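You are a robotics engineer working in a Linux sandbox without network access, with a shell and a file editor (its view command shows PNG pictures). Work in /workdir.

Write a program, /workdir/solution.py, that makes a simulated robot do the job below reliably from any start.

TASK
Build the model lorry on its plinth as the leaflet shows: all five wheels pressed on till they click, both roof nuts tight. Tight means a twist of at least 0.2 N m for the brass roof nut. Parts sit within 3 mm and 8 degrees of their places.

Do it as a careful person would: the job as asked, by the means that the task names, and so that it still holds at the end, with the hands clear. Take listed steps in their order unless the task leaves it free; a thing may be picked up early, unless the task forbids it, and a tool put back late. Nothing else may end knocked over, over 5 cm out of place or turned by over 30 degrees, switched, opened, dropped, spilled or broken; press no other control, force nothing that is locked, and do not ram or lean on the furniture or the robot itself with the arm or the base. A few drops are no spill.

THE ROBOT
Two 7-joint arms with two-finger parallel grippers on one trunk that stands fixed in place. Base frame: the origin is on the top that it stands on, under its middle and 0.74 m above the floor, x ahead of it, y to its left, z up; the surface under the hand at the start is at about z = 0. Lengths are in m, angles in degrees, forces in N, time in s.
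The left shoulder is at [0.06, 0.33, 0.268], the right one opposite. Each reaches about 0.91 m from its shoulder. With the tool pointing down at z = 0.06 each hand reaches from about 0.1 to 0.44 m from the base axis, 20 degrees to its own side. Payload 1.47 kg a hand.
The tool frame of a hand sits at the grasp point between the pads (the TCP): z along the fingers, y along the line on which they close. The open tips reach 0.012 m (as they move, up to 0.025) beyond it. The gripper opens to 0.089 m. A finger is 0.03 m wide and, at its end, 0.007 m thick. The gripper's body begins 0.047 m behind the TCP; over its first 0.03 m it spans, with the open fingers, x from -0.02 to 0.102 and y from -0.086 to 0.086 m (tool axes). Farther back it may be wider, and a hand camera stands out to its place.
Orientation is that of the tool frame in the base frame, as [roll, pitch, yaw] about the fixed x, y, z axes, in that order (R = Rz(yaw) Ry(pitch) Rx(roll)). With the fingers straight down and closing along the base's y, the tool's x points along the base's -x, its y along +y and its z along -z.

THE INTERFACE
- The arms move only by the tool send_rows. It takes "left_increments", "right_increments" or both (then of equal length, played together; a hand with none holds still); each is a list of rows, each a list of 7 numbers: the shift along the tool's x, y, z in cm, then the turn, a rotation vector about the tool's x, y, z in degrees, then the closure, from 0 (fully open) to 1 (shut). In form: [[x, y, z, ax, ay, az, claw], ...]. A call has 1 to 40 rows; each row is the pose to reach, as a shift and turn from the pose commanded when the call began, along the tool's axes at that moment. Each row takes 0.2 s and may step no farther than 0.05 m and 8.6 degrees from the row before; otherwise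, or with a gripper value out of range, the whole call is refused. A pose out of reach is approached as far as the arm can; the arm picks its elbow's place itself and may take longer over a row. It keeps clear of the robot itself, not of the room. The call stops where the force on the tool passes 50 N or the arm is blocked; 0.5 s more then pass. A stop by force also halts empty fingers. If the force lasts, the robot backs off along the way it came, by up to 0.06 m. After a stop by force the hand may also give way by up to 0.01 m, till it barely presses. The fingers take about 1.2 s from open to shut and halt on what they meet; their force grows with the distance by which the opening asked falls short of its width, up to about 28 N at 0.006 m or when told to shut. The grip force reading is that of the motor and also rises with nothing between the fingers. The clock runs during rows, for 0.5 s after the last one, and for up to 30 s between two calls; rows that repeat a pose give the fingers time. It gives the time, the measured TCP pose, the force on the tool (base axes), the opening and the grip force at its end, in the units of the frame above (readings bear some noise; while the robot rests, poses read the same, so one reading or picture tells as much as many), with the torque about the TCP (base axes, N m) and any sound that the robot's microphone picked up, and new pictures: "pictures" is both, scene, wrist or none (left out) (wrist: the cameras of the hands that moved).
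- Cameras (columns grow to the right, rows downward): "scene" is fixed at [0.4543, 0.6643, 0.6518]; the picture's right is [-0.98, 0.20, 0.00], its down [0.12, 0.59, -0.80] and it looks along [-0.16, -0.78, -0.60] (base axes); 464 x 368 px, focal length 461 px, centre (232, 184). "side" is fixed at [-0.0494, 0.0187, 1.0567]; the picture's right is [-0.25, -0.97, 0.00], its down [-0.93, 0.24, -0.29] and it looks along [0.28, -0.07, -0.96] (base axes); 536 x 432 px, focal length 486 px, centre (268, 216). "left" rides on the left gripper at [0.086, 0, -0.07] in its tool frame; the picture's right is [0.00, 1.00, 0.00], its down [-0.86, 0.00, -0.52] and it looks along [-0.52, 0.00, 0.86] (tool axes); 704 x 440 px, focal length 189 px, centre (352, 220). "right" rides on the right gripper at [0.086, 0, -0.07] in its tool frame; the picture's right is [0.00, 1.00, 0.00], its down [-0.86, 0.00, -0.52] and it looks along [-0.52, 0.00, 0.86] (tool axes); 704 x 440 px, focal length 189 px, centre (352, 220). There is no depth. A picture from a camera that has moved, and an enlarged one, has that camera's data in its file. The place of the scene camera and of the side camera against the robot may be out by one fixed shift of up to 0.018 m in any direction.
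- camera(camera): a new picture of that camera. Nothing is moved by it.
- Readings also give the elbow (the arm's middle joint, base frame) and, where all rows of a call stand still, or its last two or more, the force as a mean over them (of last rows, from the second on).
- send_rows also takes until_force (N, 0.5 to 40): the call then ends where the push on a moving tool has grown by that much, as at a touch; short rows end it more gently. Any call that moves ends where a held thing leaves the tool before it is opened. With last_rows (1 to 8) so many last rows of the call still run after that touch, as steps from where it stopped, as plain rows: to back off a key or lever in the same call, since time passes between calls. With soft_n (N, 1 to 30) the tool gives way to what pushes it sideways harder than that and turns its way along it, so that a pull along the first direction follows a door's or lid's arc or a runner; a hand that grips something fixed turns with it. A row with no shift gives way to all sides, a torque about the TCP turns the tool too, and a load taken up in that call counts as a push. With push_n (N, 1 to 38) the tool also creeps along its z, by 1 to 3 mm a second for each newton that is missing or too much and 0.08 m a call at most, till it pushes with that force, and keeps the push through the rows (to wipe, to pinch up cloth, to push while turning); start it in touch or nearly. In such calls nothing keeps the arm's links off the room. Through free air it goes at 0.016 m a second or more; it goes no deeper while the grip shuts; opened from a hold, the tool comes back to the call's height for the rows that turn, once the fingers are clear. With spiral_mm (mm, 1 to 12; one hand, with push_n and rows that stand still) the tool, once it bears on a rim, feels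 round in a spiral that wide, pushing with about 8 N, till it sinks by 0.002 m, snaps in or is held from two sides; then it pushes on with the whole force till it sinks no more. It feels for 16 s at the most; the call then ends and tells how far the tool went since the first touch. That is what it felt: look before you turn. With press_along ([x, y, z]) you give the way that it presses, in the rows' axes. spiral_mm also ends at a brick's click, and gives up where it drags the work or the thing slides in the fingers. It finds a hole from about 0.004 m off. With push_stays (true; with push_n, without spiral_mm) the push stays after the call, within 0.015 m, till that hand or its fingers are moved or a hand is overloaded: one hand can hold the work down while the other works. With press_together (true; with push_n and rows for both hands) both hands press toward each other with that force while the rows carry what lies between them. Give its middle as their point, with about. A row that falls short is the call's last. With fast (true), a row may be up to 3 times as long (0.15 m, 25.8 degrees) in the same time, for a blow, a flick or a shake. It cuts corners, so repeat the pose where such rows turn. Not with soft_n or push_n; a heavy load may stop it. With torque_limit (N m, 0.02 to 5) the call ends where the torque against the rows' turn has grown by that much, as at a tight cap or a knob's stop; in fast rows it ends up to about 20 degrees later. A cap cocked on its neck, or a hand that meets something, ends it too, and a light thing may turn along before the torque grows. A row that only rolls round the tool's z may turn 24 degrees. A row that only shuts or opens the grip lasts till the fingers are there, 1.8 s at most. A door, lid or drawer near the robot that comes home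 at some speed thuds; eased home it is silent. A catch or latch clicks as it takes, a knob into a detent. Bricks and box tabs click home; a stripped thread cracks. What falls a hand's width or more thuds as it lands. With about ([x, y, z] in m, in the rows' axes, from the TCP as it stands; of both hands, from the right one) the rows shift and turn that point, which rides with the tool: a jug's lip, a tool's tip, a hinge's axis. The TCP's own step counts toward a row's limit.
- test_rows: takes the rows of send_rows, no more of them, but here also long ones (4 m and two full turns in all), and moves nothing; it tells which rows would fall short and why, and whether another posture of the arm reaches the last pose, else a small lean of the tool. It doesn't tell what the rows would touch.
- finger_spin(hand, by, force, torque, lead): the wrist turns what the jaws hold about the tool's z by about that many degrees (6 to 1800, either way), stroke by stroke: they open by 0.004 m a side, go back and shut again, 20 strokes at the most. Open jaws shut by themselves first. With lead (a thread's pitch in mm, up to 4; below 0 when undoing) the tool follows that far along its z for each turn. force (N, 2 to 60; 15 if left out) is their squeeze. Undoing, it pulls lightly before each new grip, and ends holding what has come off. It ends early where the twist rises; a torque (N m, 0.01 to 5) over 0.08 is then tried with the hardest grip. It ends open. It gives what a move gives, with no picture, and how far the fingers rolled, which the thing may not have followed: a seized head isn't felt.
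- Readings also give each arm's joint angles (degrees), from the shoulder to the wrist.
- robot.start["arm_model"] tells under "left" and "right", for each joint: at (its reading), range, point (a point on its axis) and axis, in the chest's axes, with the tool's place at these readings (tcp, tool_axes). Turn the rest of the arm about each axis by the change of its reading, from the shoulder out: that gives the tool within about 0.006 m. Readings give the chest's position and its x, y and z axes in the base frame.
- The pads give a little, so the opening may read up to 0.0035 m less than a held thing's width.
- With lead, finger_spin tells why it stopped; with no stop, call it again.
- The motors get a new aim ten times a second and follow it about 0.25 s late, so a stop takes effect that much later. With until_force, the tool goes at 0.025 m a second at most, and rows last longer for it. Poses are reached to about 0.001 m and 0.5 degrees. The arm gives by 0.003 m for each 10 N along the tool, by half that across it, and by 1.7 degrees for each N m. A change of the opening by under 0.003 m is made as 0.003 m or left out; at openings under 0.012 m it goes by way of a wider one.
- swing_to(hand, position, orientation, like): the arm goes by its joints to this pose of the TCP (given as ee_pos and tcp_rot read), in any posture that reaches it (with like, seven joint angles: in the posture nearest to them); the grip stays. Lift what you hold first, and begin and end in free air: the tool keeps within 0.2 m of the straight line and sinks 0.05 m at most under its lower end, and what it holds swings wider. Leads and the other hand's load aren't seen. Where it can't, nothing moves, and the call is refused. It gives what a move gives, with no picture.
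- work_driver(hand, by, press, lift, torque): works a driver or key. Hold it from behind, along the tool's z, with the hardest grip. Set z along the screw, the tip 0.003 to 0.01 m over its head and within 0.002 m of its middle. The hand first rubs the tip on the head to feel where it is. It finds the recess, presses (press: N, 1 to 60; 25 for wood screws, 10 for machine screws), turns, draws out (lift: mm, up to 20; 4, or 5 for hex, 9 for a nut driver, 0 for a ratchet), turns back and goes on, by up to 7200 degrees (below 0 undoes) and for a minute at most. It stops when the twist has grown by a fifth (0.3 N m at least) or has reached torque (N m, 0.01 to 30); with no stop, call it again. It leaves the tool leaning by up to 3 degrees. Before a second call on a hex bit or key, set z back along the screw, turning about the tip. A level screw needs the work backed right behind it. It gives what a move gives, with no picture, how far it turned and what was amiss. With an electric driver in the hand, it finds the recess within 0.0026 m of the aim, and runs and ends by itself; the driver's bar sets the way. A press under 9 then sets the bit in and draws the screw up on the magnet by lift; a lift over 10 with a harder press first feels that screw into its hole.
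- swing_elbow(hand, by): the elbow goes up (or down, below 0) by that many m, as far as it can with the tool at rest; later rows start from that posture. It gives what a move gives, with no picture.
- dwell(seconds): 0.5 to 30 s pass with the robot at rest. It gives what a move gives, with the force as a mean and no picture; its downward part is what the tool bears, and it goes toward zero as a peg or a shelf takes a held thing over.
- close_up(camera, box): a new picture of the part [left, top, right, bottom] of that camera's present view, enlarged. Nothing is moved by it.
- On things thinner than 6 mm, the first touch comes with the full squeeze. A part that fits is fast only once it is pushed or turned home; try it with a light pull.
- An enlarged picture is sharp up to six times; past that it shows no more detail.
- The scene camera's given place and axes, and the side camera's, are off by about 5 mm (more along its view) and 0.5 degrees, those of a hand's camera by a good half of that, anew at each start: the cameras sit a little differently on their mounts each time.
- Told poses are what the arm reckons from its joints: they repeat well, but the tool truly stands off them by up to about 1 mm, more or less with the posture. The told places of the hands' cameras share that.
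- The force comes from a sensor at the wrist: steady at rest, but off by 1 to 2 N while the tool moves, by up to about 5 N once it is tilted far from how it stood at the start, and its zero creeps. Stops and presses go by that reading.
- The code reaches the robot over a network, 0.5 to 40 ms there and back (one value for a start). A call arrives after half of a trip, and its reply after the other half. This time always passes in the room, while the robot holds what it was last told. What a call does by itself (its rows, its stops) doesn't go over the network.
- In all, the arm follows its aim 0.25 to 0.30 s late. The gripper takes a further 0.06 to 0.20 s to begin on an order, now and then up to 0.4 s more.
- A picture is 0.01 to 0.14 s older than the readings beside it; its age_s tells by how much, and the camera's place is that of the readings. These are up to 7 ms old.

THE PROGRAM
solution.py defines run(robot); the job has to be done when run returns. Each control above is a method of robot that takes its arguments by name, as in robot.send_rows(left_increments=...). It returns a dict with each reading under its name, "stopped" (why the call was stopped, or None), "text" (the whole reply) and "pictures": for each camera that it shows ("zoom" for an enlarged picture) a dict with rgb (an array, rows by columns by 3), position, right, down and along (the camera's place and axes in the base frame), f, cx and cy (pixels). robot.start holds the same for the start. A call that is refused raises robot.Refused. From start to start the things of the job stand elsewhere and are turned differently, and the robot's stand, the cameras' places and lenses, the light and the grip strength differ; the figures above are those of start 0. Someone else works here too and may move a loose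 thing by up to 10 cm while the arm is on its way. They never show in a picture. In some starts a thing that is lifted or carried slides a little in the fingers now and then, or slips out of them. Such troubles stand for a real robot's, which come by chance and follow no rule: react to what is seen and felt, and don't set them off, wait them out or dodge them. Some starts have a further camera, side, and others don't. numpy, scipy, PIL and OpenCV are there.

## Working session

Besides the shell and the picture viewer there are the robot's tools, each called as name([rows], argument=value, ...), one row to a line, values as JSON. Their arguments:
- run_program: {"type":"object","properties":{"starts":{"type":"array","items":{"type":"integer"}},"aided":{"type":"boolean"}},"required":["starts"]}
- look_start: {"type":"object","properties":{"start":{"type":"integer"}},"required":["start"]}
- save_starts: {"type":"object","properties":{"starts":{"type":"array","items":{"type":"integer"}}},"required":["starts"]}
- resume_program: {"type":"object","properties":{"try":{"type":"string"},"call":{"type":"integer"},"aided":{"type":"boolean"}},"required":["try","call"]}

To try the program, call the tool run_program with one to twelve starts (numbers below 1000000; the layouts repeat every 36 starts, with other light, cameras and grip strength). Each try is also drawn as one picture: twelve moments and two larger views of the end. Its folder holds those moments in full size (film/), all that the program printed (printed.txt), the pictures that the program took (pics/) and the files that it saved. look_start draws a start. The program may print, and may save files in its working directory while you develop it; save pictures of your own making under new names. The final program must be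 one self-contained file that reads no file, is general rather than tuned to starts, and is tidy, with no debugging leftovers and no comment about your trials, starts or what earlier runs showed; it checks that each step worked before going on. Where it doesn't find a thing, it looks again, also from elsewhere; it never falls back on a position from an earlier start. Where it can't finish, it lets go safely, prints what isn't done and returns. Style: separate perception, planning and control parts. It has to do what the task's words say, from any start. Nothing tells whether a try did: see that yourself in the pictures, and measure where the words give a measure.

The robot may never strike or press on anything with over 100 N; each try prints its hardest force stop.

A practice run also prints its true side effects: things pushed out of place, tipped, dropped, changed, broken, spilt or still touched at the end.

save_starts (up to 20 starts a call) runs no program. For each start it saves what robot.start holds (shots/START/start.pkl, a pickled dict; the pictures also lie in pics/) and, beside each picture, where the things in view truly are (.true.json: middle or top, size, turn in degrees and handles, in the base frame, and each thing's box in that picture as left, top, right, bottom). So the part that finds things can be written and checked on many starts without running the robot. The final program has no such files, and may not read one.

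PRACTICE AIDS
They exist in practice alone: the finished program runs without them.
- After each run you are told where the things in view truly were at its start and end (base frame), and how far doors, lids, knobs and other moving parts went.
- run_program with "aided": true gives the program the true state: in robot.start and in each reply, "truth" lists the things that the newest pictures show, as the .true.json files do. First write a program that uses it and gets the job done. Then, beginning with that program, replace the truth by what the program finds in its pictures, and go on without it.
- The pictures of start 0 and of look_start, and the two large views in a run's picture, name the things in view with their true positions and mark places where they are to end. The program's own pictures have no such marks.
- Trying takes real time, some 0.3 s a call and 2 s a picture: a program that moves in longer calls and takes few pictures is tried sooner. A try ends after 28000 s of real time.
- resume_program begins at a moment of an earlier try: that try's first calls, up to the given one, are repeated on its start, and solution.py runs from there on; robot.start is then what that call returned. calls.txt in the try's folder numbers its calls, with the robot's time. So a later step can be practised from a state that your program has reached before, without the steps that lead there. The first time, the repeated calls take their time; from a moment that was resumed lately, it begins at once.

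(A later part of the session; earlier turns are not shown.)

```bash
cd /workdir; cat src/d1_kinematics.py src/d2_reach.py src/c3_room.py src/b2_robot.py
```

```text
# ======================================================================================
# Planning
# ======================================================================================

TRAVEL_LEVEL = 0.21
LOOKOUT_LEVEL = 0.34
HOVER = 0.055


class Chain:
    """An arm's chain of joints, for whole arrays of postures at once.

    The arms are mirror images. The rolling joints of one are counted the other way here, so that postures read alike.
    """

    # Ways to hold the arm, by how the wrist is turned: each a typical posture and the joint that stays as it is there.
    # The elbow out to a side gets round obstacles and the wrist's stop; the wrist turned over gets nearer to the foot.
    STYLES = {0: tuple(((0, -10 - abs(swing) / 4, swing, 115, 0, 75, 0), 2) for swing in (0, 40, -40)),
              1: (((0, -10, 0, 135, 163, -50, 0), 4),), -1: (((0, -10, 0, 135, -163, -50, 0), 4),)}
    TUCKED = {0: (0, -28, 0, 122, 0, 86), 1: (62, -24, -44, 122, 163, -77), -1: (-62, -24, 44, 122, -163, -77)}
    PARKED = np.array([0, -30, 0, 80, 0, 60, 0]) * DEG
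    STRETCHED_ELBOW = 30 * DEG

    def __init__(self, start, side):
        model = start["arm_model"][side]
        chest = np.array(start["chest position"])
        self.senses = np.where(np.arange(7) % 2, 1, np.sign(model["axis"][0][2]))
        self.zero = np.array(model["at"]) * DEG * self.senses
        self.limits = np.sort(np.array(model["range"]).T * DEG * self.senses, 0)
        self.limits[0, 3] = self.STRETCHED_ELBOW
        self.points = np.array(model["point"]) + chest
        self.axes = unit(np.array(model["axis"])) * self.senses[:, None]
        self.crosses = np.cross(np.eye(3), self.axes[:, None])
        self.tool = pose(np.array(model["tcp"]) + chest, straighten(np.transpose(model["tool_axes"])))
        self.foot = self.points[0] * [1, 1, 0]
        self.column = np.array([(*self.foot[:2], level, radius) for level, radius in (
            (0, 0.066), (0.04, 0.06), (0.08, 0.06), (0.12, 0.062), (0.17, 0.085), (0.22, 0.103), (0.28, 0.11))])

    def forward(self, postures):
        """The tool's poses, and the points and axes of the joints."""
        rotations, shifts = np.tile(np.eye(3), (len(postures), 1, 1)), np.zeros((len(postures), 3))
        points, axes = [], []
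        angles, crosses = (postures - self.zero).T[..., None, None], self.crosses[:, None]
        turns = np.eye(3) + np.sin(angles) * crosses + (1 - np.cos(angles)) * (crosses @ crosses)
        for point, axis, turned in zip(self.points, self.axes, turns):
            points.append(rotations @ point + shifts)
            axes.append(rotations @ axis)
            rotations = rotations @ turned
            shifts = points[-1] - rotations @ point
        frames = np.tile(np.eye(4), (len(postures), 1, 1))
        frames[:, :3, :3], frames[:, :3, 3] = rotations, shifts
        return frames @ self.tool, np.stack(points, 1), np.stack(axes, 1)

    def solve(self, tools, style):
        """Postures in one style for tool poses, and how far each keeps from the joints' limits."""
        tools = np.asarray(tools)
        postures = np.tile(np.multiply(style[0], DEG), (len(tools), 1))
        seeds = self.forward(postures)[0]
        have, want = (where[:, :2, 3] - self.foot[:2] for where in (seeds, tools))
        postures[:, 0] = wrap(np.arctan2(want[:, 1], want[:, 0]) - np.arctan2(have[:, 1], have[:, 0]))
        seeds, _, axes = self.forward(postures)
        roll = Rotation.from_matrix(tools[:, :3, :3] @ seeds[:, :3, :3].transpose(0, 2, 1)).as_rotvec()
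        postures[:, 6] = (roll * axes[:, 6]).sum(1)
        free = np.arange(7) != style[1]
        for _ in range(25):
            reached, points, axes = self.forward(postures)
            turns = Rotation.from_matrix(tools[:, :3, :3] @ reached[:, :3, :3].transpose(0, 2, 1)).as_rotvec()
            misses = np.c_[tools[:, :3, 3] - reached[:, :3, 3], turns]
            if np.abs(misses).max() < 1e-5:
                break
            slopes = np.concatenate([np.cross(axes, reached[:, None, :3, 3] - points), axes], 2)[:, free]
            steps = np.linalg.solve(slopes @ slopes.transpose(0, 2, 1) + 1e-5 * np.eye(6), slopes @ misses[..., None])
            postures[:, free] += steps[..., 0] / np.maximum(1, np.abs(steps).max(1) / 0.35)
        postures[:, 6] = wrap(postures[:, 6])
        room = np.minimum(postures - self.limits[0], self.limits[1] - postures).min(1)
        return postures, np.where(np.abs(misses).max(1) < 1e-4, room, -np.inf)

    @staticmethod
    def wrist(posture):
        """Which way the wrist is turned over, if at all. That cannot change while the hand carries something."""
        return int(np.sign(posture[4])) if abs(posture[4]) > 130 * DEG else 0

    def tucked(self, posture):
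        """The hand drawn in and up on its present bearing, with its roll kept."""
        x, y, _ = self.forward(posture[None])[0][0, :3, 3] - self.foot
        return np.r_[np.multiply(self.TUCKED[self.wrist(posture)], DEG), posture[6]] + np.arctan2(y, x) * np.eye(7)[0]

    def parked(self, posture, loaded):
        """Up and out of the way; with a load the hand stays the way up that it is."""
        return np.r_[np.multiply(self.TUCKED[self.wrist(posture)], DEG) if loaded else self.PARKED[:6],
                     np.clip(posture[6], -2.5, 2.5)]

    def balls(self, postures):
        """Balls that cover the moving arm: their centres for each posture, their radii, and how many lie inboard."""
        tools, points, axes = self.forward(postures)
        upper = [points[:, 0] + share * (points[:, 2] - points[:, 0]) for share in (0.35, 0.7)]
        elbow = [points[:, 3] + aside * axes[:, 3] for aside in (-0.065, 0, 0.065)]
        fore = [points[:, 4] - back * axes[:, 4] for back in (0.28, 0.21, 0.14, 0.07, 0)]
        hand = HAND_BALLS[:, :3] @ tools[:, :3, :3].transpose(0, 2, 1) + tools[:, None, :3, 3]
        radii = np.r_[0.07, 0.06, 0.068, 0.08, 0.068, 0.055, 0.05, 0.045, 0.045, 0.05, HAND_BALLS[:, 3]]
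        return np.concatenate([np.stack(upper + elbow + fore, 1), hand], 1), radii, 8


def skyline(points, cell=1.5 * MM):
    """The highest of the points over each spot."""
    points = points[np.argsort(-points[:, 2])]
    return points[np.unique(np.floor(points[:, :2] / cell) @ [1e4, 1], return_index=True)[1]]


def crowding(tool, opening, points):
    """The cost of bringing the hand straight down among some points: none with room to spare, infinite with none."""
    hand, back = draw_hand(round(opening, 4), with_camera=True), inverse(tool)
    corners = carry(tool, hand.corners).reshape(-1, 8, 3)
    lowest = corners[..., 2].min()
    if lowest < 1.3 * MM:
        return np.inf
    low, high = corners.min(1).T[..., None] - 4 * MM, corners.max(1).T[..., None] + 4 * MM
    x, y, z = np.ascontiguousarray(points.T)
    near = ((z > low[2]) & (x > low[0]) & (x < high[0]) & (y > low[1]) & (y < high[1])).any(0)
    local, below = carry(back, points[near]), carry(back, tool[:3, 3] - 100 * Z)
    for skin, cost in ((3 * MM, 0.0), (1.3 * MM, 0.18)):
        if not len(local) or not len(local := local[hand.hides(local, below, -skin)]):
            return cost + 0.1 * (lowest < 2.4 * MM)
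    return np.inf


@dataclass(eq=False)
class Stand:
    """An arm's way to a tool pose: from a gate at travel level to a hover, and straight down from there.

    above is the posture at the gate; sweep is how far the hand can roll on, once it is there.
    """
    arm: "Arm"
    tool: np.ndarray
    hover: np.ndarray
    gate: np.ndarray
    above: np.ndarray
    cost: float
    sweep: float = 0.0


def cheapest(options):
    return min(filter(None, options), key=lambda option: option.cost, default=None)


def with_sweeps(stands):
    """Of one arm's stands all round an upright axis, those from which the hand can roll on for long."""
    kept = []
    for stand in stands:
        alike = [other.above[6] for other in stands if np.abs(other.above - stand.above)[:6].max() < 3 * DEG]
        for ahead in sorted(np.subtract(alike, stand.above[6])):
            if 0 < ahead - stand.sweep < 20 * DEG:
                stand.sweep = ahead
        if stand.sweep > 130 * DEG:
            stand.cost += 0.5 * max(290 * DEG - stand.sweep, 0)
            kept.append(stand)
    return kept


class Reach:
    """Finds postures that keep an arm clear of the room and of the rest of the robot."""

    JOINT_ROOM = 4 * DEG
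    CLEARANCE = 4 * MM
    RETREATS = (0.0, 0.06, 0.12)

    def __init__(self, bench, arms):
        self.bench = bench
        self.arms = arms
        self.shunned = []
        self.barred = []
        self.slack = 0.0

    def other(self, arm):
        return next(each for each in self.arms if each is not arm)

    def modes(self):
        """Each arm with each way of turning its wrist, and what it costs to take to that."""
        return sorted(((0.15 * rank + 0.6 * abs(wrist), arm, wrist) for rank, arm in enumerate(self.arms)
                       for wrist in Chain.STYLES), key=lambda mode: mode[0])

    def clearance(self, arm, postures, other_posture=Chain.PARKED, slack=0.0):
        """How far the arm keeps, in each posture, from the room and from the rest of the robot.

        The slack is added to that, but only a little of it between the arm's links and the room.
        """
        other = self.other(arm).chain
        centres, radii, inboard = arm.chain.balls(postures)
        other_centres, other_radii, _ = other.balls(other_posture[None])
        body = np.vstack([POLE_BALLS, other.column, np.c_[other_centres[0], other_radii]])
        gaps = self.bench.room.clearance(centres) - radii
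        gaps[:, :-len(HAND_BALLS)] -= max(slack - 5 * MM, 0)
        for balls, first in ((body, 0), (arm.chain.column, inboard)):
            apart = np.linalg.norm(centres[:, first:, None] - balls[:, :3], axis=-1) - balls[:, 3]
            gaps[:, first:] = np.minimum(gaps[:, first:], apart.min(-1) - radii[first:])
        return gaps.min(1) + slack

    def _strain(self, arm, paths, style):
        """For each path of tool poses, the posture at its end and how near to its limits the arm comes on it."""
        postures, room = arm.chain.solve(np.reshape(paths, (-1, 4, 4)), style)
        clearance = self.clearance(arm, postures, slack=self.slack).reshape(len(paths), -1).min(1)
        postures, room = postures.reshape(len(paths), -1, 7), room.reshape(len(paths), -1).min(1)
        sound = (room > self.JOINT_ROOM) & (clearance > self.CLEARANCE) & (np.ptp(postures[..., 6], axis=1) < 2)
        strain = 0.7 * (1 - np.clip(room / (20 * DEG), 0, 1)) + 1 - np.minimum((clearance - self.slack) / 0.04, 1)
        return postures[:, -1], np.where(sound, strain, np.inf)

    def _approach(self, tool, retreat):
        """The poses from a hover up to a gate that lies so far back from the nearest of the robot's feet."""
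        away = min(((tool[:3, 3] - foot) * [1, 1, 0] for foot in FEET), key=np.linalg.norm)
        lift = HOVER
        if retreat and tool[2, 3] < 0.05:
            lift = min(self.bench.surface(tool[:3, 3], within=0.08)[:, 2].max(initial=0) + 8 * MM, HOVER)
        hover = raised(tool, min(tool[2, 3] + lift, TRAVEL_LEVEL))
        gate = shifted(raised(tool, TRAVEL_LEVEL), retreat * unit(away))
        return hover, (hover + gate) / 2, gate

    def _passes(self, midway):
        return crowding(shifted(midway, -0.04 * Z), 0.06, self.bench.surface(midway[:3, 3])) < np.inf

    def stands(self, arm, wrist, tools):
        """For each of some tool poses the arm's best stand, or None."""
        found = [None] * len(tools)
        in_range = [index for index, tool in enumerate(tools) if np.linalg.norm(tool[:3, 3] - arm.chain.foot) < 0.92]
        for rank, style in enumerate(Chain.STYLES[wrist]):
            wanted = [index for index in in_range if not found[index] or found[index].cost > 0.7]
            low = dict(zip(wanted, self._strain(arm, [tools[index] for index in wanted], style)[1])) if wanted else {}
            for retreat in self.RETREATS:
                paths = {index: self._approach(tools[index], retreat) for index in low if low[index] < np.inf}
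                if not paths:
                    break
                for index, above, strain in zip(paths, *self._strain(arm, list(paths.values()), style)):
                    sound = strain < np.inf and Chain.wrist(above) == wrist and not self._is_barred(arm, above)
                    if sound and (not retreat or self._passes(paths[index][1])):
                        cost = max(strain, low.pop(index)) + 0.2 * bool(rank) + 2 * retreat
                        stand = Stand(arm, tools[index], *paths[index][::2], above, cost)
                        found[index] = cheapest([found[index], stand])
        for stand in filter(None, found):
            stand.cost += self._misgiving(stand) + 0.02 * abs(stand.above[6] - arm.posture[6])
        return found

    def _is_barred(self, arm, above):
        """Whether the arm has found no way to a gate, or down from it, in much the same posture."""
        return any(bad.arm is arm and np.abs(bad.above - above).max() < 15 * DEG for bad in self.barred)

    def _misgiving(self, stand):
        """What speaks against a stand because others, with the arm or the hand held alike, have led nowhere."""
        def arm_alike(bad, joints):
            return bad.arm is stand.arm and np.abs(bad.above - stand.above)[:joints].max() < 25 * DEG

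        def hand_alike(bad):
            return np.abs((bad.tool * stand.tool).sum(0)[1:3]).min() > 0.9 and gap(bad.tool, stand.tool)[0] < 0.03

        return (sum(0.7 * arm_alike(bad, 7) + 0.4 * hand_alike(bad) for bad in self.shunned)
                + sum(0.6 * arm_alike(bad, 6) for bad in self.barred))

    def best_stand(self, tools, opening, points, turning=False, modes=None):
        """The best stand of either arm at any of some tool poses, with the hand coming down among some points."""
        fitting = [(tool, cost) for tool in tools if (cost := crowding(tool, opening, points)) < np.inf]
        best = None
        for surcharge, arm, wrist in modes or self.modes():
            if not best or surcharge < best.cost:
                stands = self.stands(arm, wrist, [tool for tool, _ in fitting])
                for stand, (_, cost) in zip(stands, fitting):
                    if stand:
                        stand.cost += cost + surcharge
                stands = list(filter(None, stands))
                best = cheapest([best, *(with_sweeps(stands) if turning else stands)])
        return best

    def lookouts(self, spot):
        """Stands from which a hand's camera has a spot of the table and its surroundings in view."""
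        for arm in self._watchers(spot):
            x, y, _ = spot - arm.chain.foot
            bearing = np.arctan2(y, x)
            above = arm.chain.foot + np.clip(np.hypot(x, y), 0.24, 0.55) * turn(Z, bearing) @ X
            yaws = bearing + (-1 if arm.posture[6] > 0 else 1) * np.array([90, 0, -90]) * DEG
            yield from self._aloft(arm, [pose(above, hand_down(yaw)) for yaw in yaws])

    def vantages(self, spots, outward):
        """Stands with a hand's camera right above one of some spots, looking back against a direction."""
        yaws = np.arctan2(outward[1], outward[0]) + np.array([0, 70, -70]) * DEG
        for spot, arm in itertools.product(spots, self._watchers(spots[0])):
            yield from self._aloft(arm, [pose(spot, hand_down(yaw)) @ pose(-CAMERA[:3, 3]) for yaw in yaws])

    def _watchers(self, spot):
        def unfitness(arm):
            return 0.3 * bool(arm.held) + abs(np.linalg.norm(spot - arm.chain.foot) - 0.35)

        return sorted(self.arms, key=unfitness)

    def _aloft(self, arm, tools):
        return filter(None, self.stands(arm, arm.wrist, [raised(tool, LOOKOUT_LEVEL) for tool in tools]))


class Router:
    """Finds ways through free air from an arm's present posture to a goal."""

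    # What a route has to keep from all round it and from the table: as a rule, and where there is no other way.
    MARGINS = ((0.02, 0.17), (0.011, 0.17), (0.005, 0.15))

    def __init__(self, reach, arm, goal):
        self.reach, self.arm, self.chain = reach, arm, arm.chain
        self.ends = np.array([arm.posture, goal])
        self.at_ends = self._figures(self.ends)

    def routes(self):
        """Lists of postures to swing to in turn: the short and usual ones first, the tight ones last."""
        for margins, ways in itertools.product(self.MARGINS, (self._usual, self._detours)):
            chains = [np.array([self.ends[0], *vias, self.ends[1]]) for vias in ways(margins)]
            for chain in sorted(chains, key=lambda chain: (np.abs(np.diff(chain, axis=0)).max(1) + 0.3).sum())[:300]:
                if self._passable(chain, margins):
                    yield [leg for first, last in zip(chain, chain[1:]) for leg in self._legs(first, last)]

    def _usual(self, _margins):
        """Ways by lifting the hand, or by drawing it in, at either end."""
        def ways_out(posture):
            tool, tucked = self.chain.forward(posture[None])[0][0], self.chain.tucked(posture)
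            style = posture / DEG, Chain.STYLES[Chain.wrist(posture)][0][1]
            lifted, room = self.chain.solve([raised(tool, LOOKOUT_LEVEL)], style)
            ways = [[], [tucked], [np.r_[tucked[:6], 0]]]
            return ways + ([[lifted[0]], [lifted[0], tucked]] if room[0] > 0 else [])

        return [out + back[::-1] for out, back in itertools.product(*map(ways_out, self.ends))]

    def _detours(self, margins):
        """Ways by one or two postures drawn at random, with a load kept about as upright as it is at the ends."""
        random, anchors = np.random.default_rng(0), [*self.ends, *map(self.chain.tucked, self.ends)]
        vias = random.dirichlet([0.4] * 4, 3000) @ anchors + random.normal(0, 22 * DEG, (3000, 7))
        vias = np.clip(vias, self.chain.limits[0] + 6 * DEG, self.chain.limits[1] - 6 * DEG)
        if self.arm.held:
            rising = self.chain.forward(np.vstack([self.ends, vias]))[0][:, 2, 2]
            vias = vias[rising[2:] < max(*rising[:2], -0.87)]
        vias = vias[self._free(vias, margins)][:200]
        out, back = ([via for via in vias if self._passable([end, via], margins)][:60] for end in self.ends)
        return [[first] if (first == last).all() else [first, last] for first in out for last in back]

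    def _figures(self, postures):
        """How far the arm keeps from all round it, and from the table."""
        centres, radii, _ = self.chain.balls(postures)
        clearance = self.reach.clearance(self.arm, postures, self.reach.other(self.arm).posture)
        return clearance, (centres[..., 2] - radii).min(1)

    def _free(self, postures, margins):
        """Which postures keep the margins. Near an end that does not keep them, less will do."""
        clearance, lowest = self._figures(postures)
        apart = np.abs(postures[:, None] - self.ends).max(2)
        needed = (self.at_ends[0] - 2 * MM + 10 * MM * apart / (40 * DEG)).min(1)
        return (clearance > np.minimum(needed, margins[0])) & (lowest > min(margins[1], self.at_ends[1].min() - 5 * MM))

    def _passable(self, chain, margins):
        return self._free(np.vstack([np.linspace(first, last, 4 + int(np.abs(last - first).max() / (4 * DEG)))
                                     for first, last in zip(chain, chain[1:])]), margins).all()

    def _legs(self, first, last):
        """A move by the joints, in pieces in which the tool keeps near to a straight line and a load goes gently."""
        places = self.chain.forward(np.linspace(first, last, 9))[0][:, :3, 3]
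        gentle = not self.arm.held or np.linalg.norm(places[-1] - places[0]) < 0.15
        if gentle and np.linalg.norm(places - np.linspace(places[0], places[-1], 9), axis=1).max() < 0.12:
            return [last]
        return self._legs(first, (first + last) / 2) + self._legs((first + last) / 2, last)


class Room:
    """What stands round the kit, as a map of heights that every glimpse of bare table cuts down.

    The plain cells are those that not even a thin lead crosses.
    """

    CELL = 0.0125
    CORNER = np.array([-0.45, -1.25, 0.0])
    CELLS = (120, 184, 72)
    TALLEST = 0.28

    def __init__(self):
        self.spots = self.CORNER + np.moveaxis(np.indices(self.CELLS[:2] + (1,)), 0, -1)[:, :, 0] * self.CELL
        self.heights = np.full(self.CELLS[:2], self.TALLEST)
        self.plain = np.zeros(self.CELLS[:2], bool)
        self.field = None

    def carve(self, view, free):
        """Lower the map under every ray that ends on one of the free pixels."""
        def ends_on(mask, level):
            points = self.spots + level * Z
            seen = cv2.remap(mask.astype(np.uint8), view.project(points).astype(np.float32), None, cv2.INTER_NEAREST)
            return (seen > 0) & (unit(points - view.camera[:3, 3])[..., 2] < -0.4)

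        self.plain |= ends_on(ndimage.binary_erosion(free, iterations=4), 0)
        for level in np.arange(0, self.TALLEST, self.CELL):
            self.heights[ends_on(free, level) & (self.heights > level)] = level

    def clear(self, points, margin):
        """Take off the map a thing that is known better, given points all over it."""
        outline = cv2.convexHull(np.rint((points - self.CORNER)[:, 1::-1] / self.CELL).astype(np.int32))
        footprint = cv2.fillConvexPoly(np.zeros(self.CELLS[:2], np.uint8), outline, 1)
        near = ndimage.distance_transform_edt(footprint == 0) * self.CELL <= margin
        self.heights[near], self.plain[near] = 0, True

    def was_bare(self, point, eye):
        """Whether the last of the way from an eye down to a point has been seen with nothing on it but the kit."""
        way = point + np.linspace(0, 0.06, 8)[:, None] * unit(eye - point)
        cells = np.clip(np.rint((way - self.CORNER)[:, :2] / self.CELL), 0, np.subtract(self.CELLS[:2], 1))
        return (self.heights[tuple(cells.astype(int).T)] <= way[:, 2] - point[2]).all()

    def top(self):
        """The table top's cells, and those behind it where the robot stands; beyond them are the walls."""
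        labels, _ = ndimage.label(ndimage.binary_opening(self.heights == 0, np.ones((3, 3))))
        sizes = np.bincount(labels.ravel())
        cells = np.argwhere((labels > 0) & (sizes[labels] > 60))
        cells = np.vstack([cells, cells * [0, 1]])[:, ::-1].astype(np.int32)
        return cv2.fillConvexPoly(np.zeros(self.CELLS[:2], np.uint8), cv2.convexHull(cells), 1) > 0

    def settle(self):
        """Work out how far each place is from the room.

        Where the robot stands there is nothing but the robot. Rays pass under the corners of things that lean back,
        so each thing is taken to keep its height out to its sides.
        """
        robot = np.linalg.norm(self.spots[:, :, None] - FEET, axis=-1).min(-1) < 0.1
        heights = np.minimum(self.heights, ndimage.grey_dilation(ndimage.grey_opening(self.heights, 2), 3))
        heights = np.where(robot | (self.spots[..., 0] < 0.03) | ~self.top(), 0, heights)
        for _ in range(9):
            heights = ndimage.grey_dilation(heights, (1, 3)) * (heights > 0)
        solid = np.arange(self.CELLS[2]) * self.CELL < np.where(self.top(), heights, np.inf)[..., None] - 1e-6
        self.field = (ndimage.distance_transform_edt(~solid) - 1) * self.CELL

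    def open_spots(self, radius):
        """Spots before the robot with the table top seen for so far round them, and room for a hand above."""
        inside = ndimage.distance_transform_edt(self.plain & self.top()) * self.CELL
        roomy = (inside > radius) & (self.clearance(self.spots + 0.1 * Z) > 0.11) & (self.spots[..., 0] > 0.1 + radius)
        return self.spots[roomy]

    def crest(self, point, within):
        """The nearest spot, if any is so near to a point, that is mapped as tall only because it was not seen."""
        spots = self.spots[(self.heights == self.TALLEST) & (self.clearance(self.spots + 0.1 * Z) < 0) & self.top()]
        distances = np.linalg.norm((spots - point)[:, :2], axis=1)
        return spots[distances.argmin()] if distances.min(initial=np.inf) < within else None

    def clearance(self, points):
        if self.field is None:
            return np.full(points.shape[:-1], 1.0)
        cells = np.moveaxis((points - self.CORNER) / self.CELL, -1, 0)
        return ndimage.map_coordinates(self.field, cells, order=1, mode="nearest")


# ======================================================================================
# The robot's build
# ======================================================================================

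FULL_OPENING = 88.7 * MM
PAD = 15 * MM
PAD_LENGTH = 38 * MM
FEET = np.array([(0, 0, 0), (0.06, 0.33, 0), (0.06, -0.33, 0)])
CAMERA = pose((0.086, 0, -0.07), turn(Y, -31.15 * DEG) @ turn(Z, 90 * DEG))

# The corners that come lowest where the hand leans: those of the camera and of the back of the gripper.
HAND_CORNERS = MM * np.array([(108, 0, -62), (108, 0, -100), (-55, 0, -78)])

# Balls (x, y, z, radius) that cover the hand, in its own frame, and the pole between the arms.
HAND_BALLS = MM * np.array([
    (0, 0, 0, 30), (0, -38, -25, 22), (0, 38, -25, 22), (0, -58, -65, 22), (0, 58, -65, 22), (4, -22, -80, 38),
    (4, 22, -80, 38), (-35, 0, -100, 28), (0, 0, -125, 50), (0, 0, -180, 45), (0, 0, -240, 48), (88, 0, -80, 27)])
POLE_BALLS = MM * np.array([(0, 0, 0, 55), (0, 0, 55, 35), (-55, 0, 100, 45), (5, 0, 100, 45)]
                           + [(-0.235 * rise, 0, 100 + rise, 35) for rise in range(50, 900, 50)])


def tip_reach(opening):
    """How far the fingertips stand beyond the TCP: they swing on links."""
    return np.sqrt(0.055**2 - (opening / 2 - 0.0089) ** 2) - 0.030


@lru_cache(maxsize=None)
def draw_hand(opening, with_camera=False):
    half, tip = opening / 2 / MM, tip_reach(opening) / MM
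    shape = Shape()
    for side in (-1, 1):
        shape.solid((-15, 15), (side * half, side * (half + 7)), (tip - 38, tip))
        shape.solid((-8, 8), (side * half, side * (half + 14)), (tip - 40, tip - 8))
        shape.solid((-13.5, 13.5), (side * half, side * (half + 19)), (tip - 52, tip - 38))
        shape.solid((-9, 9), (0, side * (54 + 0.72 * half)), (-90, tip - 62))
        shape.solid((-9, 9), (side * half, side * (half + 40)), (tip - 66, tip - 46))
    shape.solid((-22, 30), (-52, 52), (-150, -47))
    shape.solid((-55, 38), (-38, 38), (-200, -78))
    if with_camera:
        shape.solid((68, 108), (-17, 17), (-100, -62))
    return shape


def draw_finger_edges(opening):
    """The edges of the fingers that the hand's own camera sees sharply."""
    half, tip = opening / 2 / MM, tip_reach(opening) / MM
    shape = Shape(0.5)
    for side in (-1, 1):
        shape.line((-10, side * half, tip - 1), (10, side * half, tip - 1))
        shape.line((-14.5, side * half, tip - 5), (-14.5, side * half, tip - 28))
        shape.line((16.15, side * (half + 6.83), tip - 2.5), (16.15, side * (half + 6.83), tip - 11))
        shape.line((16.15, side * (half + 3), tip - 2.45), (16.15, side * (half + 6), tip - 2.45))
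        shape.line((7.95, side * (half + 13.92), tip - 12), (7.95, side * (half + 13.92), tip - 22))
    return shape
```

```bash
cd /workdir; cat src/e1_arm.py src/f1_scout.py
```

```text
# ======================================================================================
# Control
# ======================================================================================

TOUCH = 4.0


class Setback(Exception):
    """Something went wrong that another approach may mend."""


class Upset(Setback):
    """A thing is not where it was, through no fault of the approach."""


class Barred(Setback):
    """An arm cannot get to the stand that was planned."""


class Misfit(Setback):
    """A part will not go into its place as it is held."""


class DeadEnd(Setback):
    """No plan is to be found as things stand."""


class Arm:
    """One arm with its gripper and its camera."""

    def __init__(self, robot, side):
        self.robot = robot
        self.side = side
        self.chain = Chain(robot.start, side)
        self.whole_picture = robot.start["pictures"][side]
        self.reading = robot.start
        self.aim = self.tool
        self.claw = 0.0
        self.mount = CAMERA
        self.calibrated = False
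        self.clicks = 0
        self.stand = None
        self.grasp = None
        self.palm = Thing(Kind("hand", Shape(), "dark"))
        self.palm.put(self.tool)

    @property
    def tool(self):
        axes = Rotation.from_euler("xyz", self.reading[self.side + "_tcp_rot"], degrees=True).as_matrix()
        return pose(self.reading[self.side + "_ee_pos"], axes)

    @property
    def posture(self):
        return np.array(self.reading[self.side + "_joint angles"]) * DEG * self.chain.senses

    @property
    def opening(self):
        return self.reading[self.side + "_grip_width"]

    @property
    def force(self):
        return np.array(self.reading[self.side + "_wrist_force"])

    @property
    def held(self):
        return self.palm.load[0] if self.palm.load else None

    @property
    def wrist(self):
        """The way that the wrist has to stay turned: with a load, as it was when that was taken up."""
        return Chain.wrist(self.stand.above) if self.held else 0

    def _note(self, reply, aim):
        """Keep a reply, and the pose from which the robot will count the next rows. Tells why it stopped, if it did."""
        self.reading = reply
        self.palm.put(self.tool)
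        self.clicks += "snap" in str(reply.get("heard"))
        self.aim = self.tool if reply["stopped"] or gap(aim, self.tool)[0] > 12 * MM else aim
        part = self.held
        if part and ("left the tool" in str(reply["stopped"]) or self.opening < self.grasp.width - 6 * MM):
            part.lose()
            raise Upset(f"the {part.kind.name} slipped from the {self.side} hand")
        return reply["stopped"]

    def _rows(self, twists):
        rows = [[*map(float, twist[:3] * 100), *map(float, twist[3:] / DEG), self.claw] for twist in twists]
        return {self.side + "_increments": rows}

    def _send(self, twists, aim, **options):
        return self._note(self.robot.send_rows(**self._rows(twists), **options), aim)

    def _twists(self, targets, stride):
        twists = [np.zeros(6)]
        for target in targets:
            leg = to_twist(inverse(self.aim) @ target) - twists[-1]
            count = np.ceil(max(np.linalg.norm(leg[:3]) / stride, np.linalg.norm(leg[3:]) / (8 * DEG), 1))
            twists += list(twists[-1] + np.linspace(0, 1, min(int(count), 40 // len(targets)) + 1)[1:, None] * leg)
        return twists[1:]

    def reaches(self, *targets):
        return "short by" not in self.robot.test_rows(**self._rows(self._twists(targets, 30 * MM)))["text"]

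    def move(self, *targets, stride=30 * MM, **options):
        """Go in straight lines through some poses."""
        return self._send(self._twists(targets, stride), targets[-1], **options)

    def roll(self, angle, stride=23 * DEG, **options):
        """Turn about the fingers' axis."""
        twists = np.linspace(0, angle, int(abs(angle) / stride) + 2)[1:, None] * np.eye(6)[5]
        return self._send(twists, self.aim @ from_twist(twists[-1]), **options)

    def stay(self, rows):
        return self._send(np.zeros((rows, 6)), self.aim)

    def swing(self, posture):
        target = self.chain.forward(posture[None])[0][0]
        angles = Rotation.from_matrix(target[:3, :3]).as_euler("xyz", degrees=True)
        reply = self.robot.swing_to(hand=self.side, position=target[:3, 3].tolist(), orientation=angles.tolist(),
                                    like=(posture * self.chain.senses / DEG).tolist())
        return self._note(reply, target)

    def grip(self, opening):
        self.claw = float(np.clip(1 - opening / FULL_OPENING, 0, 1))
        self.stay(2)

    def closes_on(self, width):
        """Shut the fingers. Tells whether they met something that wide."""
        self.grip(0)
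        trace("grip", self, width)
        return max(width - 4 * MM, 0.2 * MM) < self.opening < width + 2 * MM

    def _view(self, picture):
        return View(picture["rgb"], self.tool @ self.mount, picture["f"], (picture["cx"] - 0.5, picture["cy"] - 0.5),
                    (draw_hand(round(self.opening, 4)), self.tool))

    def look(self):
        return self._view(self.robot.camera(camera=self.side)["pictures"][self.side])

    def look_at(self, points):
        """An enlarged picture that takes in the points."""
        whole = self.whole_picture
        size = np.array(whole["rgb"].shape[1::-1])
        local = carry(inverse(self.tool @ self.mount), points)
        pixels = (whole["cx"], whole["cy"]) + whole["f"] * local[:, :2] / np.maximum(local[:, 2:], 0.01)
        low, high = np.clip([pixels.min(0), pixels.max(0)], 0, size)
        half = size / 2 * np.clip(((high - low) / size).max(), 1 / 6, 1)
        middle = np.clip((low + high) / 2, half, size - half)
        box = np.rint(np.r_[middle - half, middle + half]).astype(int).tolist()
        return self._view(self.robot.close_up(camera=self.side, box=box)["pictures"]["zoom"])

    def calibrate(self):
        """Learn how the camera sits, from a close look at the empty fingers."""
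        self.grip(50 * MM)
        tip = tip_reach(self.opening)
        view = self.look_at(carry(self.tool, cuboid((0, 0, tip - 0.018), (0.02, 0.039, 0.022))))
        fit = find_mount(view, self.tool, self.opening)
        trace("mount", fit)
        if fit.support > 0.7:
            self.mount, self.calibrated = fit.pose, True


class Pilot:
    """Gets the arms about, one at a time; the one at work is first in the list."""

    def __init__(self, arms, reach):
        self.arms = arms
        self.reach = reach

    @staticmethod
    def go(arm, *targets, **options):
        """A move in straight lines that has to arrive."""
        stopped = arm.move(*targets, **options)
        if gap(arm.tool, targets[-1])[0] > 3 * MM:
            raise Setback(f"the {arm.side} hand did not arrive: {stopped}")

    @staticmethod
    def rise(arm):
        """Leave the work straight upward, then by the way that the hand came."""
        level, retreat = TRAVEL_LEVEL, np.zeros(3)
        if arm.stand:
            level, retreat = arm.stand.hover[2, 3], (arm.stand.gate - arm.stand.tool)[:3, 3] * [1, 1, 0]
        gate = raised(shifted(arm.aim, retreat), TRAVEL_LEVEL)
        for _ in range(3):
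            if arm.tool[2, 3] < TRAVEL_LEVEL - 0.01:
                arm.move(raised(arm.aim, level), gate)

    def fly(self, arm, goal):
        """Swing an arm to a posture. Where the robot refuses a leg, a route that begins otherwise is sought."""
        refused = []
        for _ in range(5):
            routes = (route for route in Router(self.reach, arm, goal).routes()
                      if not any(np.allclose(leg, route[0], atol=2 * DEG) for leg in refused))
            try:
                for leg in next(routes):
                    self._swing(arm, leg)
                return
            except arm.robot.Refused:
                refused.append(leg)
            except StopIteration:
                break
        raise Barred(f"no way for the {arm.side} arm")

    def _swing(self, arm, posture):
        """One leg of a route. A load that has to tilt on the way is carried in shorter ones."""
        try:
            stopped = arm.swing(posture)
        except arm.robot.Refused:
            if not arm.held or np.abs(posture - arm.posture).max() < 20 * DEG:
                raise
            self._swing(arm, (arm.posture + posture) / 2)
            return self._swing(arm, posture)
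        if stopped:
            raise Setback(f"the {arm.side} arm was stopped: {stopped}")

    def park(self, arm):
        self.rise(arm)
        parked = arm.chain.parked(arm.posture, bool(arm.held))
        if np.abs(arm.posture - parked)[:6].max() > 15 * DEG:
            self.fly(arm, parked)

    def travel(self, stand):
        """Bring an arm to the gate of a stand, with the other one out of the way."""
        arm = stand.arm
        self.arms.sort(key=lambda each: each is not arm)
        self.park(self.arms[1])
        self.rise(arm)
        arm.stand = stand
        if np.abs(arm.posture - stand.above).max() > 2 * DEG:
            self.fly(arm, stand.above)
        if stand.tool[2, 3] < TRAVEL_LEVEL and not arm.reaches(stand.hover, stand.tool):
            raise Barred(f"the {arm.side} hand cannot get down there")


# ======================================================================================
# The job
# ======================================================================================

def frame(thing, margin=8 * MM):
    """Points that a picture has to take in to show a thing."""
    return padded(carry(thing.pose, thing.kind.shape.corners), margin)


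class Scout:
    """Finds the things, at the start and whenever one is not where it was."""

    FIRST_LOOKS = ((0.3, 0.08), (0.3, -0.33))
    MORE_LOOKS = ((0.5, -0.15), (0.25, -0.55), (0.5, -0.5), (0.16, -0.05), (0.5, 0.2), *FIRST_LOOKS)

    def __init__(self, bench, reach, pilot):
        self.bench = bench
        self.reach = reach
        self.pilot = pilot
        self.vantages = []
        self.searches = 0

    def survey(self):
        """Map the room from above, and go on looking until the whole kit is found."""
        for spot in self.FIRST_LOOKS:
            for stand in list(itertools.islice(self.reach.lookouts(np.r_[spot, 0]), 3)):
                self.look_from(stand)
        self.bench.room.settle()
        self.search()
        self.look_behind(self.bench.standing)

    def search(self, needed=()):
        """Look for what is newly lost, and anew for kinds that are needed: where it was last seen, then all over."""
        sought = [thing for thing in self.bench.lost if not thing.sought or thing.kind in needed]
        last_seen = [thing.last_seen[:2, 3] for thing in sought if thing.last_seen is not None]
        aside = turn(Z, 2.4 * self.searches) @ X * (0.07 if self.searches else 0)
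        self.searches += bool(sought)
        for spot in (*last_seen, *self.MORE_LOOKS) if sought else ():
            for stand in list(itertools.islice(self.reach.lookouts(np.r_[spot, 0] + aside), 3)):
                if any(thing.mounting is None for thing in sought):
                    self.look_from(stand)
                    self.bench.room.settle()
        for thing in sought:
            thing.sought = True
        self.look_behind([thing for thing in sought if thing in self.bench.standing])

    def look_behind(self, things):
        """Look from above things that stand near something tall, then from beyond that: it may leave the hand room."""
        for thing, distances in itertools.product(things, ([0], [0.26, 0.2, 0.14])):
            crest = self.bench.room.crest(thing.middle, thing.kind.shape.radius + 0.075)
            if crest is not None:
                outward = unit((crest - thing.middle) * [1, 1, 0])
                spots = [thing.middle * [1, 1, 0] + distance * outward for distance in distances]
                if all(np.linalg.norm(spots[0] - other) > 0.08 for other in self.vantages):
                    self.vantages.append(spots[0])
                    any(map(self.look_from, itertools.islice(self.reach.vantages(spots, outward), 3)))
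                    self.bench.room.settle()

    def look_from(self, stand):
        """Scan the table from a stand. Tells whether the hand got there."""
        try:
            self.pilot.travel(stand)
        except Setback:
            return False
        self.scan(stand.arm)
        return True

    def scan(self, arm):
        if not arm.calibrated and not arm.held:
            arm.calibrate()
        view = arm.look()
        self.bench.forget_moved(view)
        closer = []
        for points in self.bench.strangers(view):
            done = any(each.focal > 3 * view.focal and each.inside(each.project(points)).all() for each in closer)
            if self.bench.lost and not done and not self.bench.explains(view, points.mean(0)):
                closer.append(arm.look_at(points))
                self.bench.identify(closer[-1])
        for thing in self.bench.lost:
            if thing.misses < 2 or thing.sought:
                self.try_haunts(arm, view, thing)
        for part in self.bench.fallen:
            for points in self.bench.signs(view, part.kind):
                if part.mounting is None:
                    self.bench.rummage(arm.look_at(2 * points - points.mean(0)), part)
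        self.bench.map_room(view)

    def try_haunts(self, arm, view, thing):
        """See whether a lost thing is in or on another one after all, where it makes no patch of its own."""
        for mounting, bearer in thing.haunts:
            if bearer is None or bearer in self.bench.placed:
                thing.put(mounting, bearer)
                vacant = all(np.linalg.norm(other.middle - thing.middle) > 5 * MM for other in self.bench.placed
                             if other.kind is thing.kind and other is not thing)
                if vacant and view.inside(view.project(thing.middle), 60):
                    closer = arm.look_at(frame(thing))
                    if self.bench.measure(closer, thing, ASKEW if bearer else LOOSE, needed=0.48):
                        return self.bench.make_sure(closer, thing)
                thing.put(None)

    def glance(self, arm):
        """Make sure, before the hand goes down, that nothing round it has been moved."""
        if moved := self.bench.forget_moved(arm.look()):
            raise Upset(f"the {moved[0].kind.name} has been moved")

    def inspect(self, arm, part, spread):
        """Take a close look at a part that has to be there, and at what it rests on."""
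        view = arm.look_at(frame(part, (25 if part.bearer else 8) * MM))
        if part.bearer:
            self.bench.measure(view, part.root, LOOSE)
        if part.stray and self.bench.reconsider(view, part):
            raise Upset(f"the {part.kind.name} lies another way than it seemed")
        flat = not part.bearer and part.kind.levelled(part.pose) is not part.pose
        self.check(view, part, LOOSE if flat else spread)

    def check(self, view, thing, spread):
        """Measure a thing that has to be there."""
        if not self.bench.measure(view, thing, spread):
            thing.mark()
            thing.lose()
            raise Setback(f"the {thing.kind.name} is not where it was")
```

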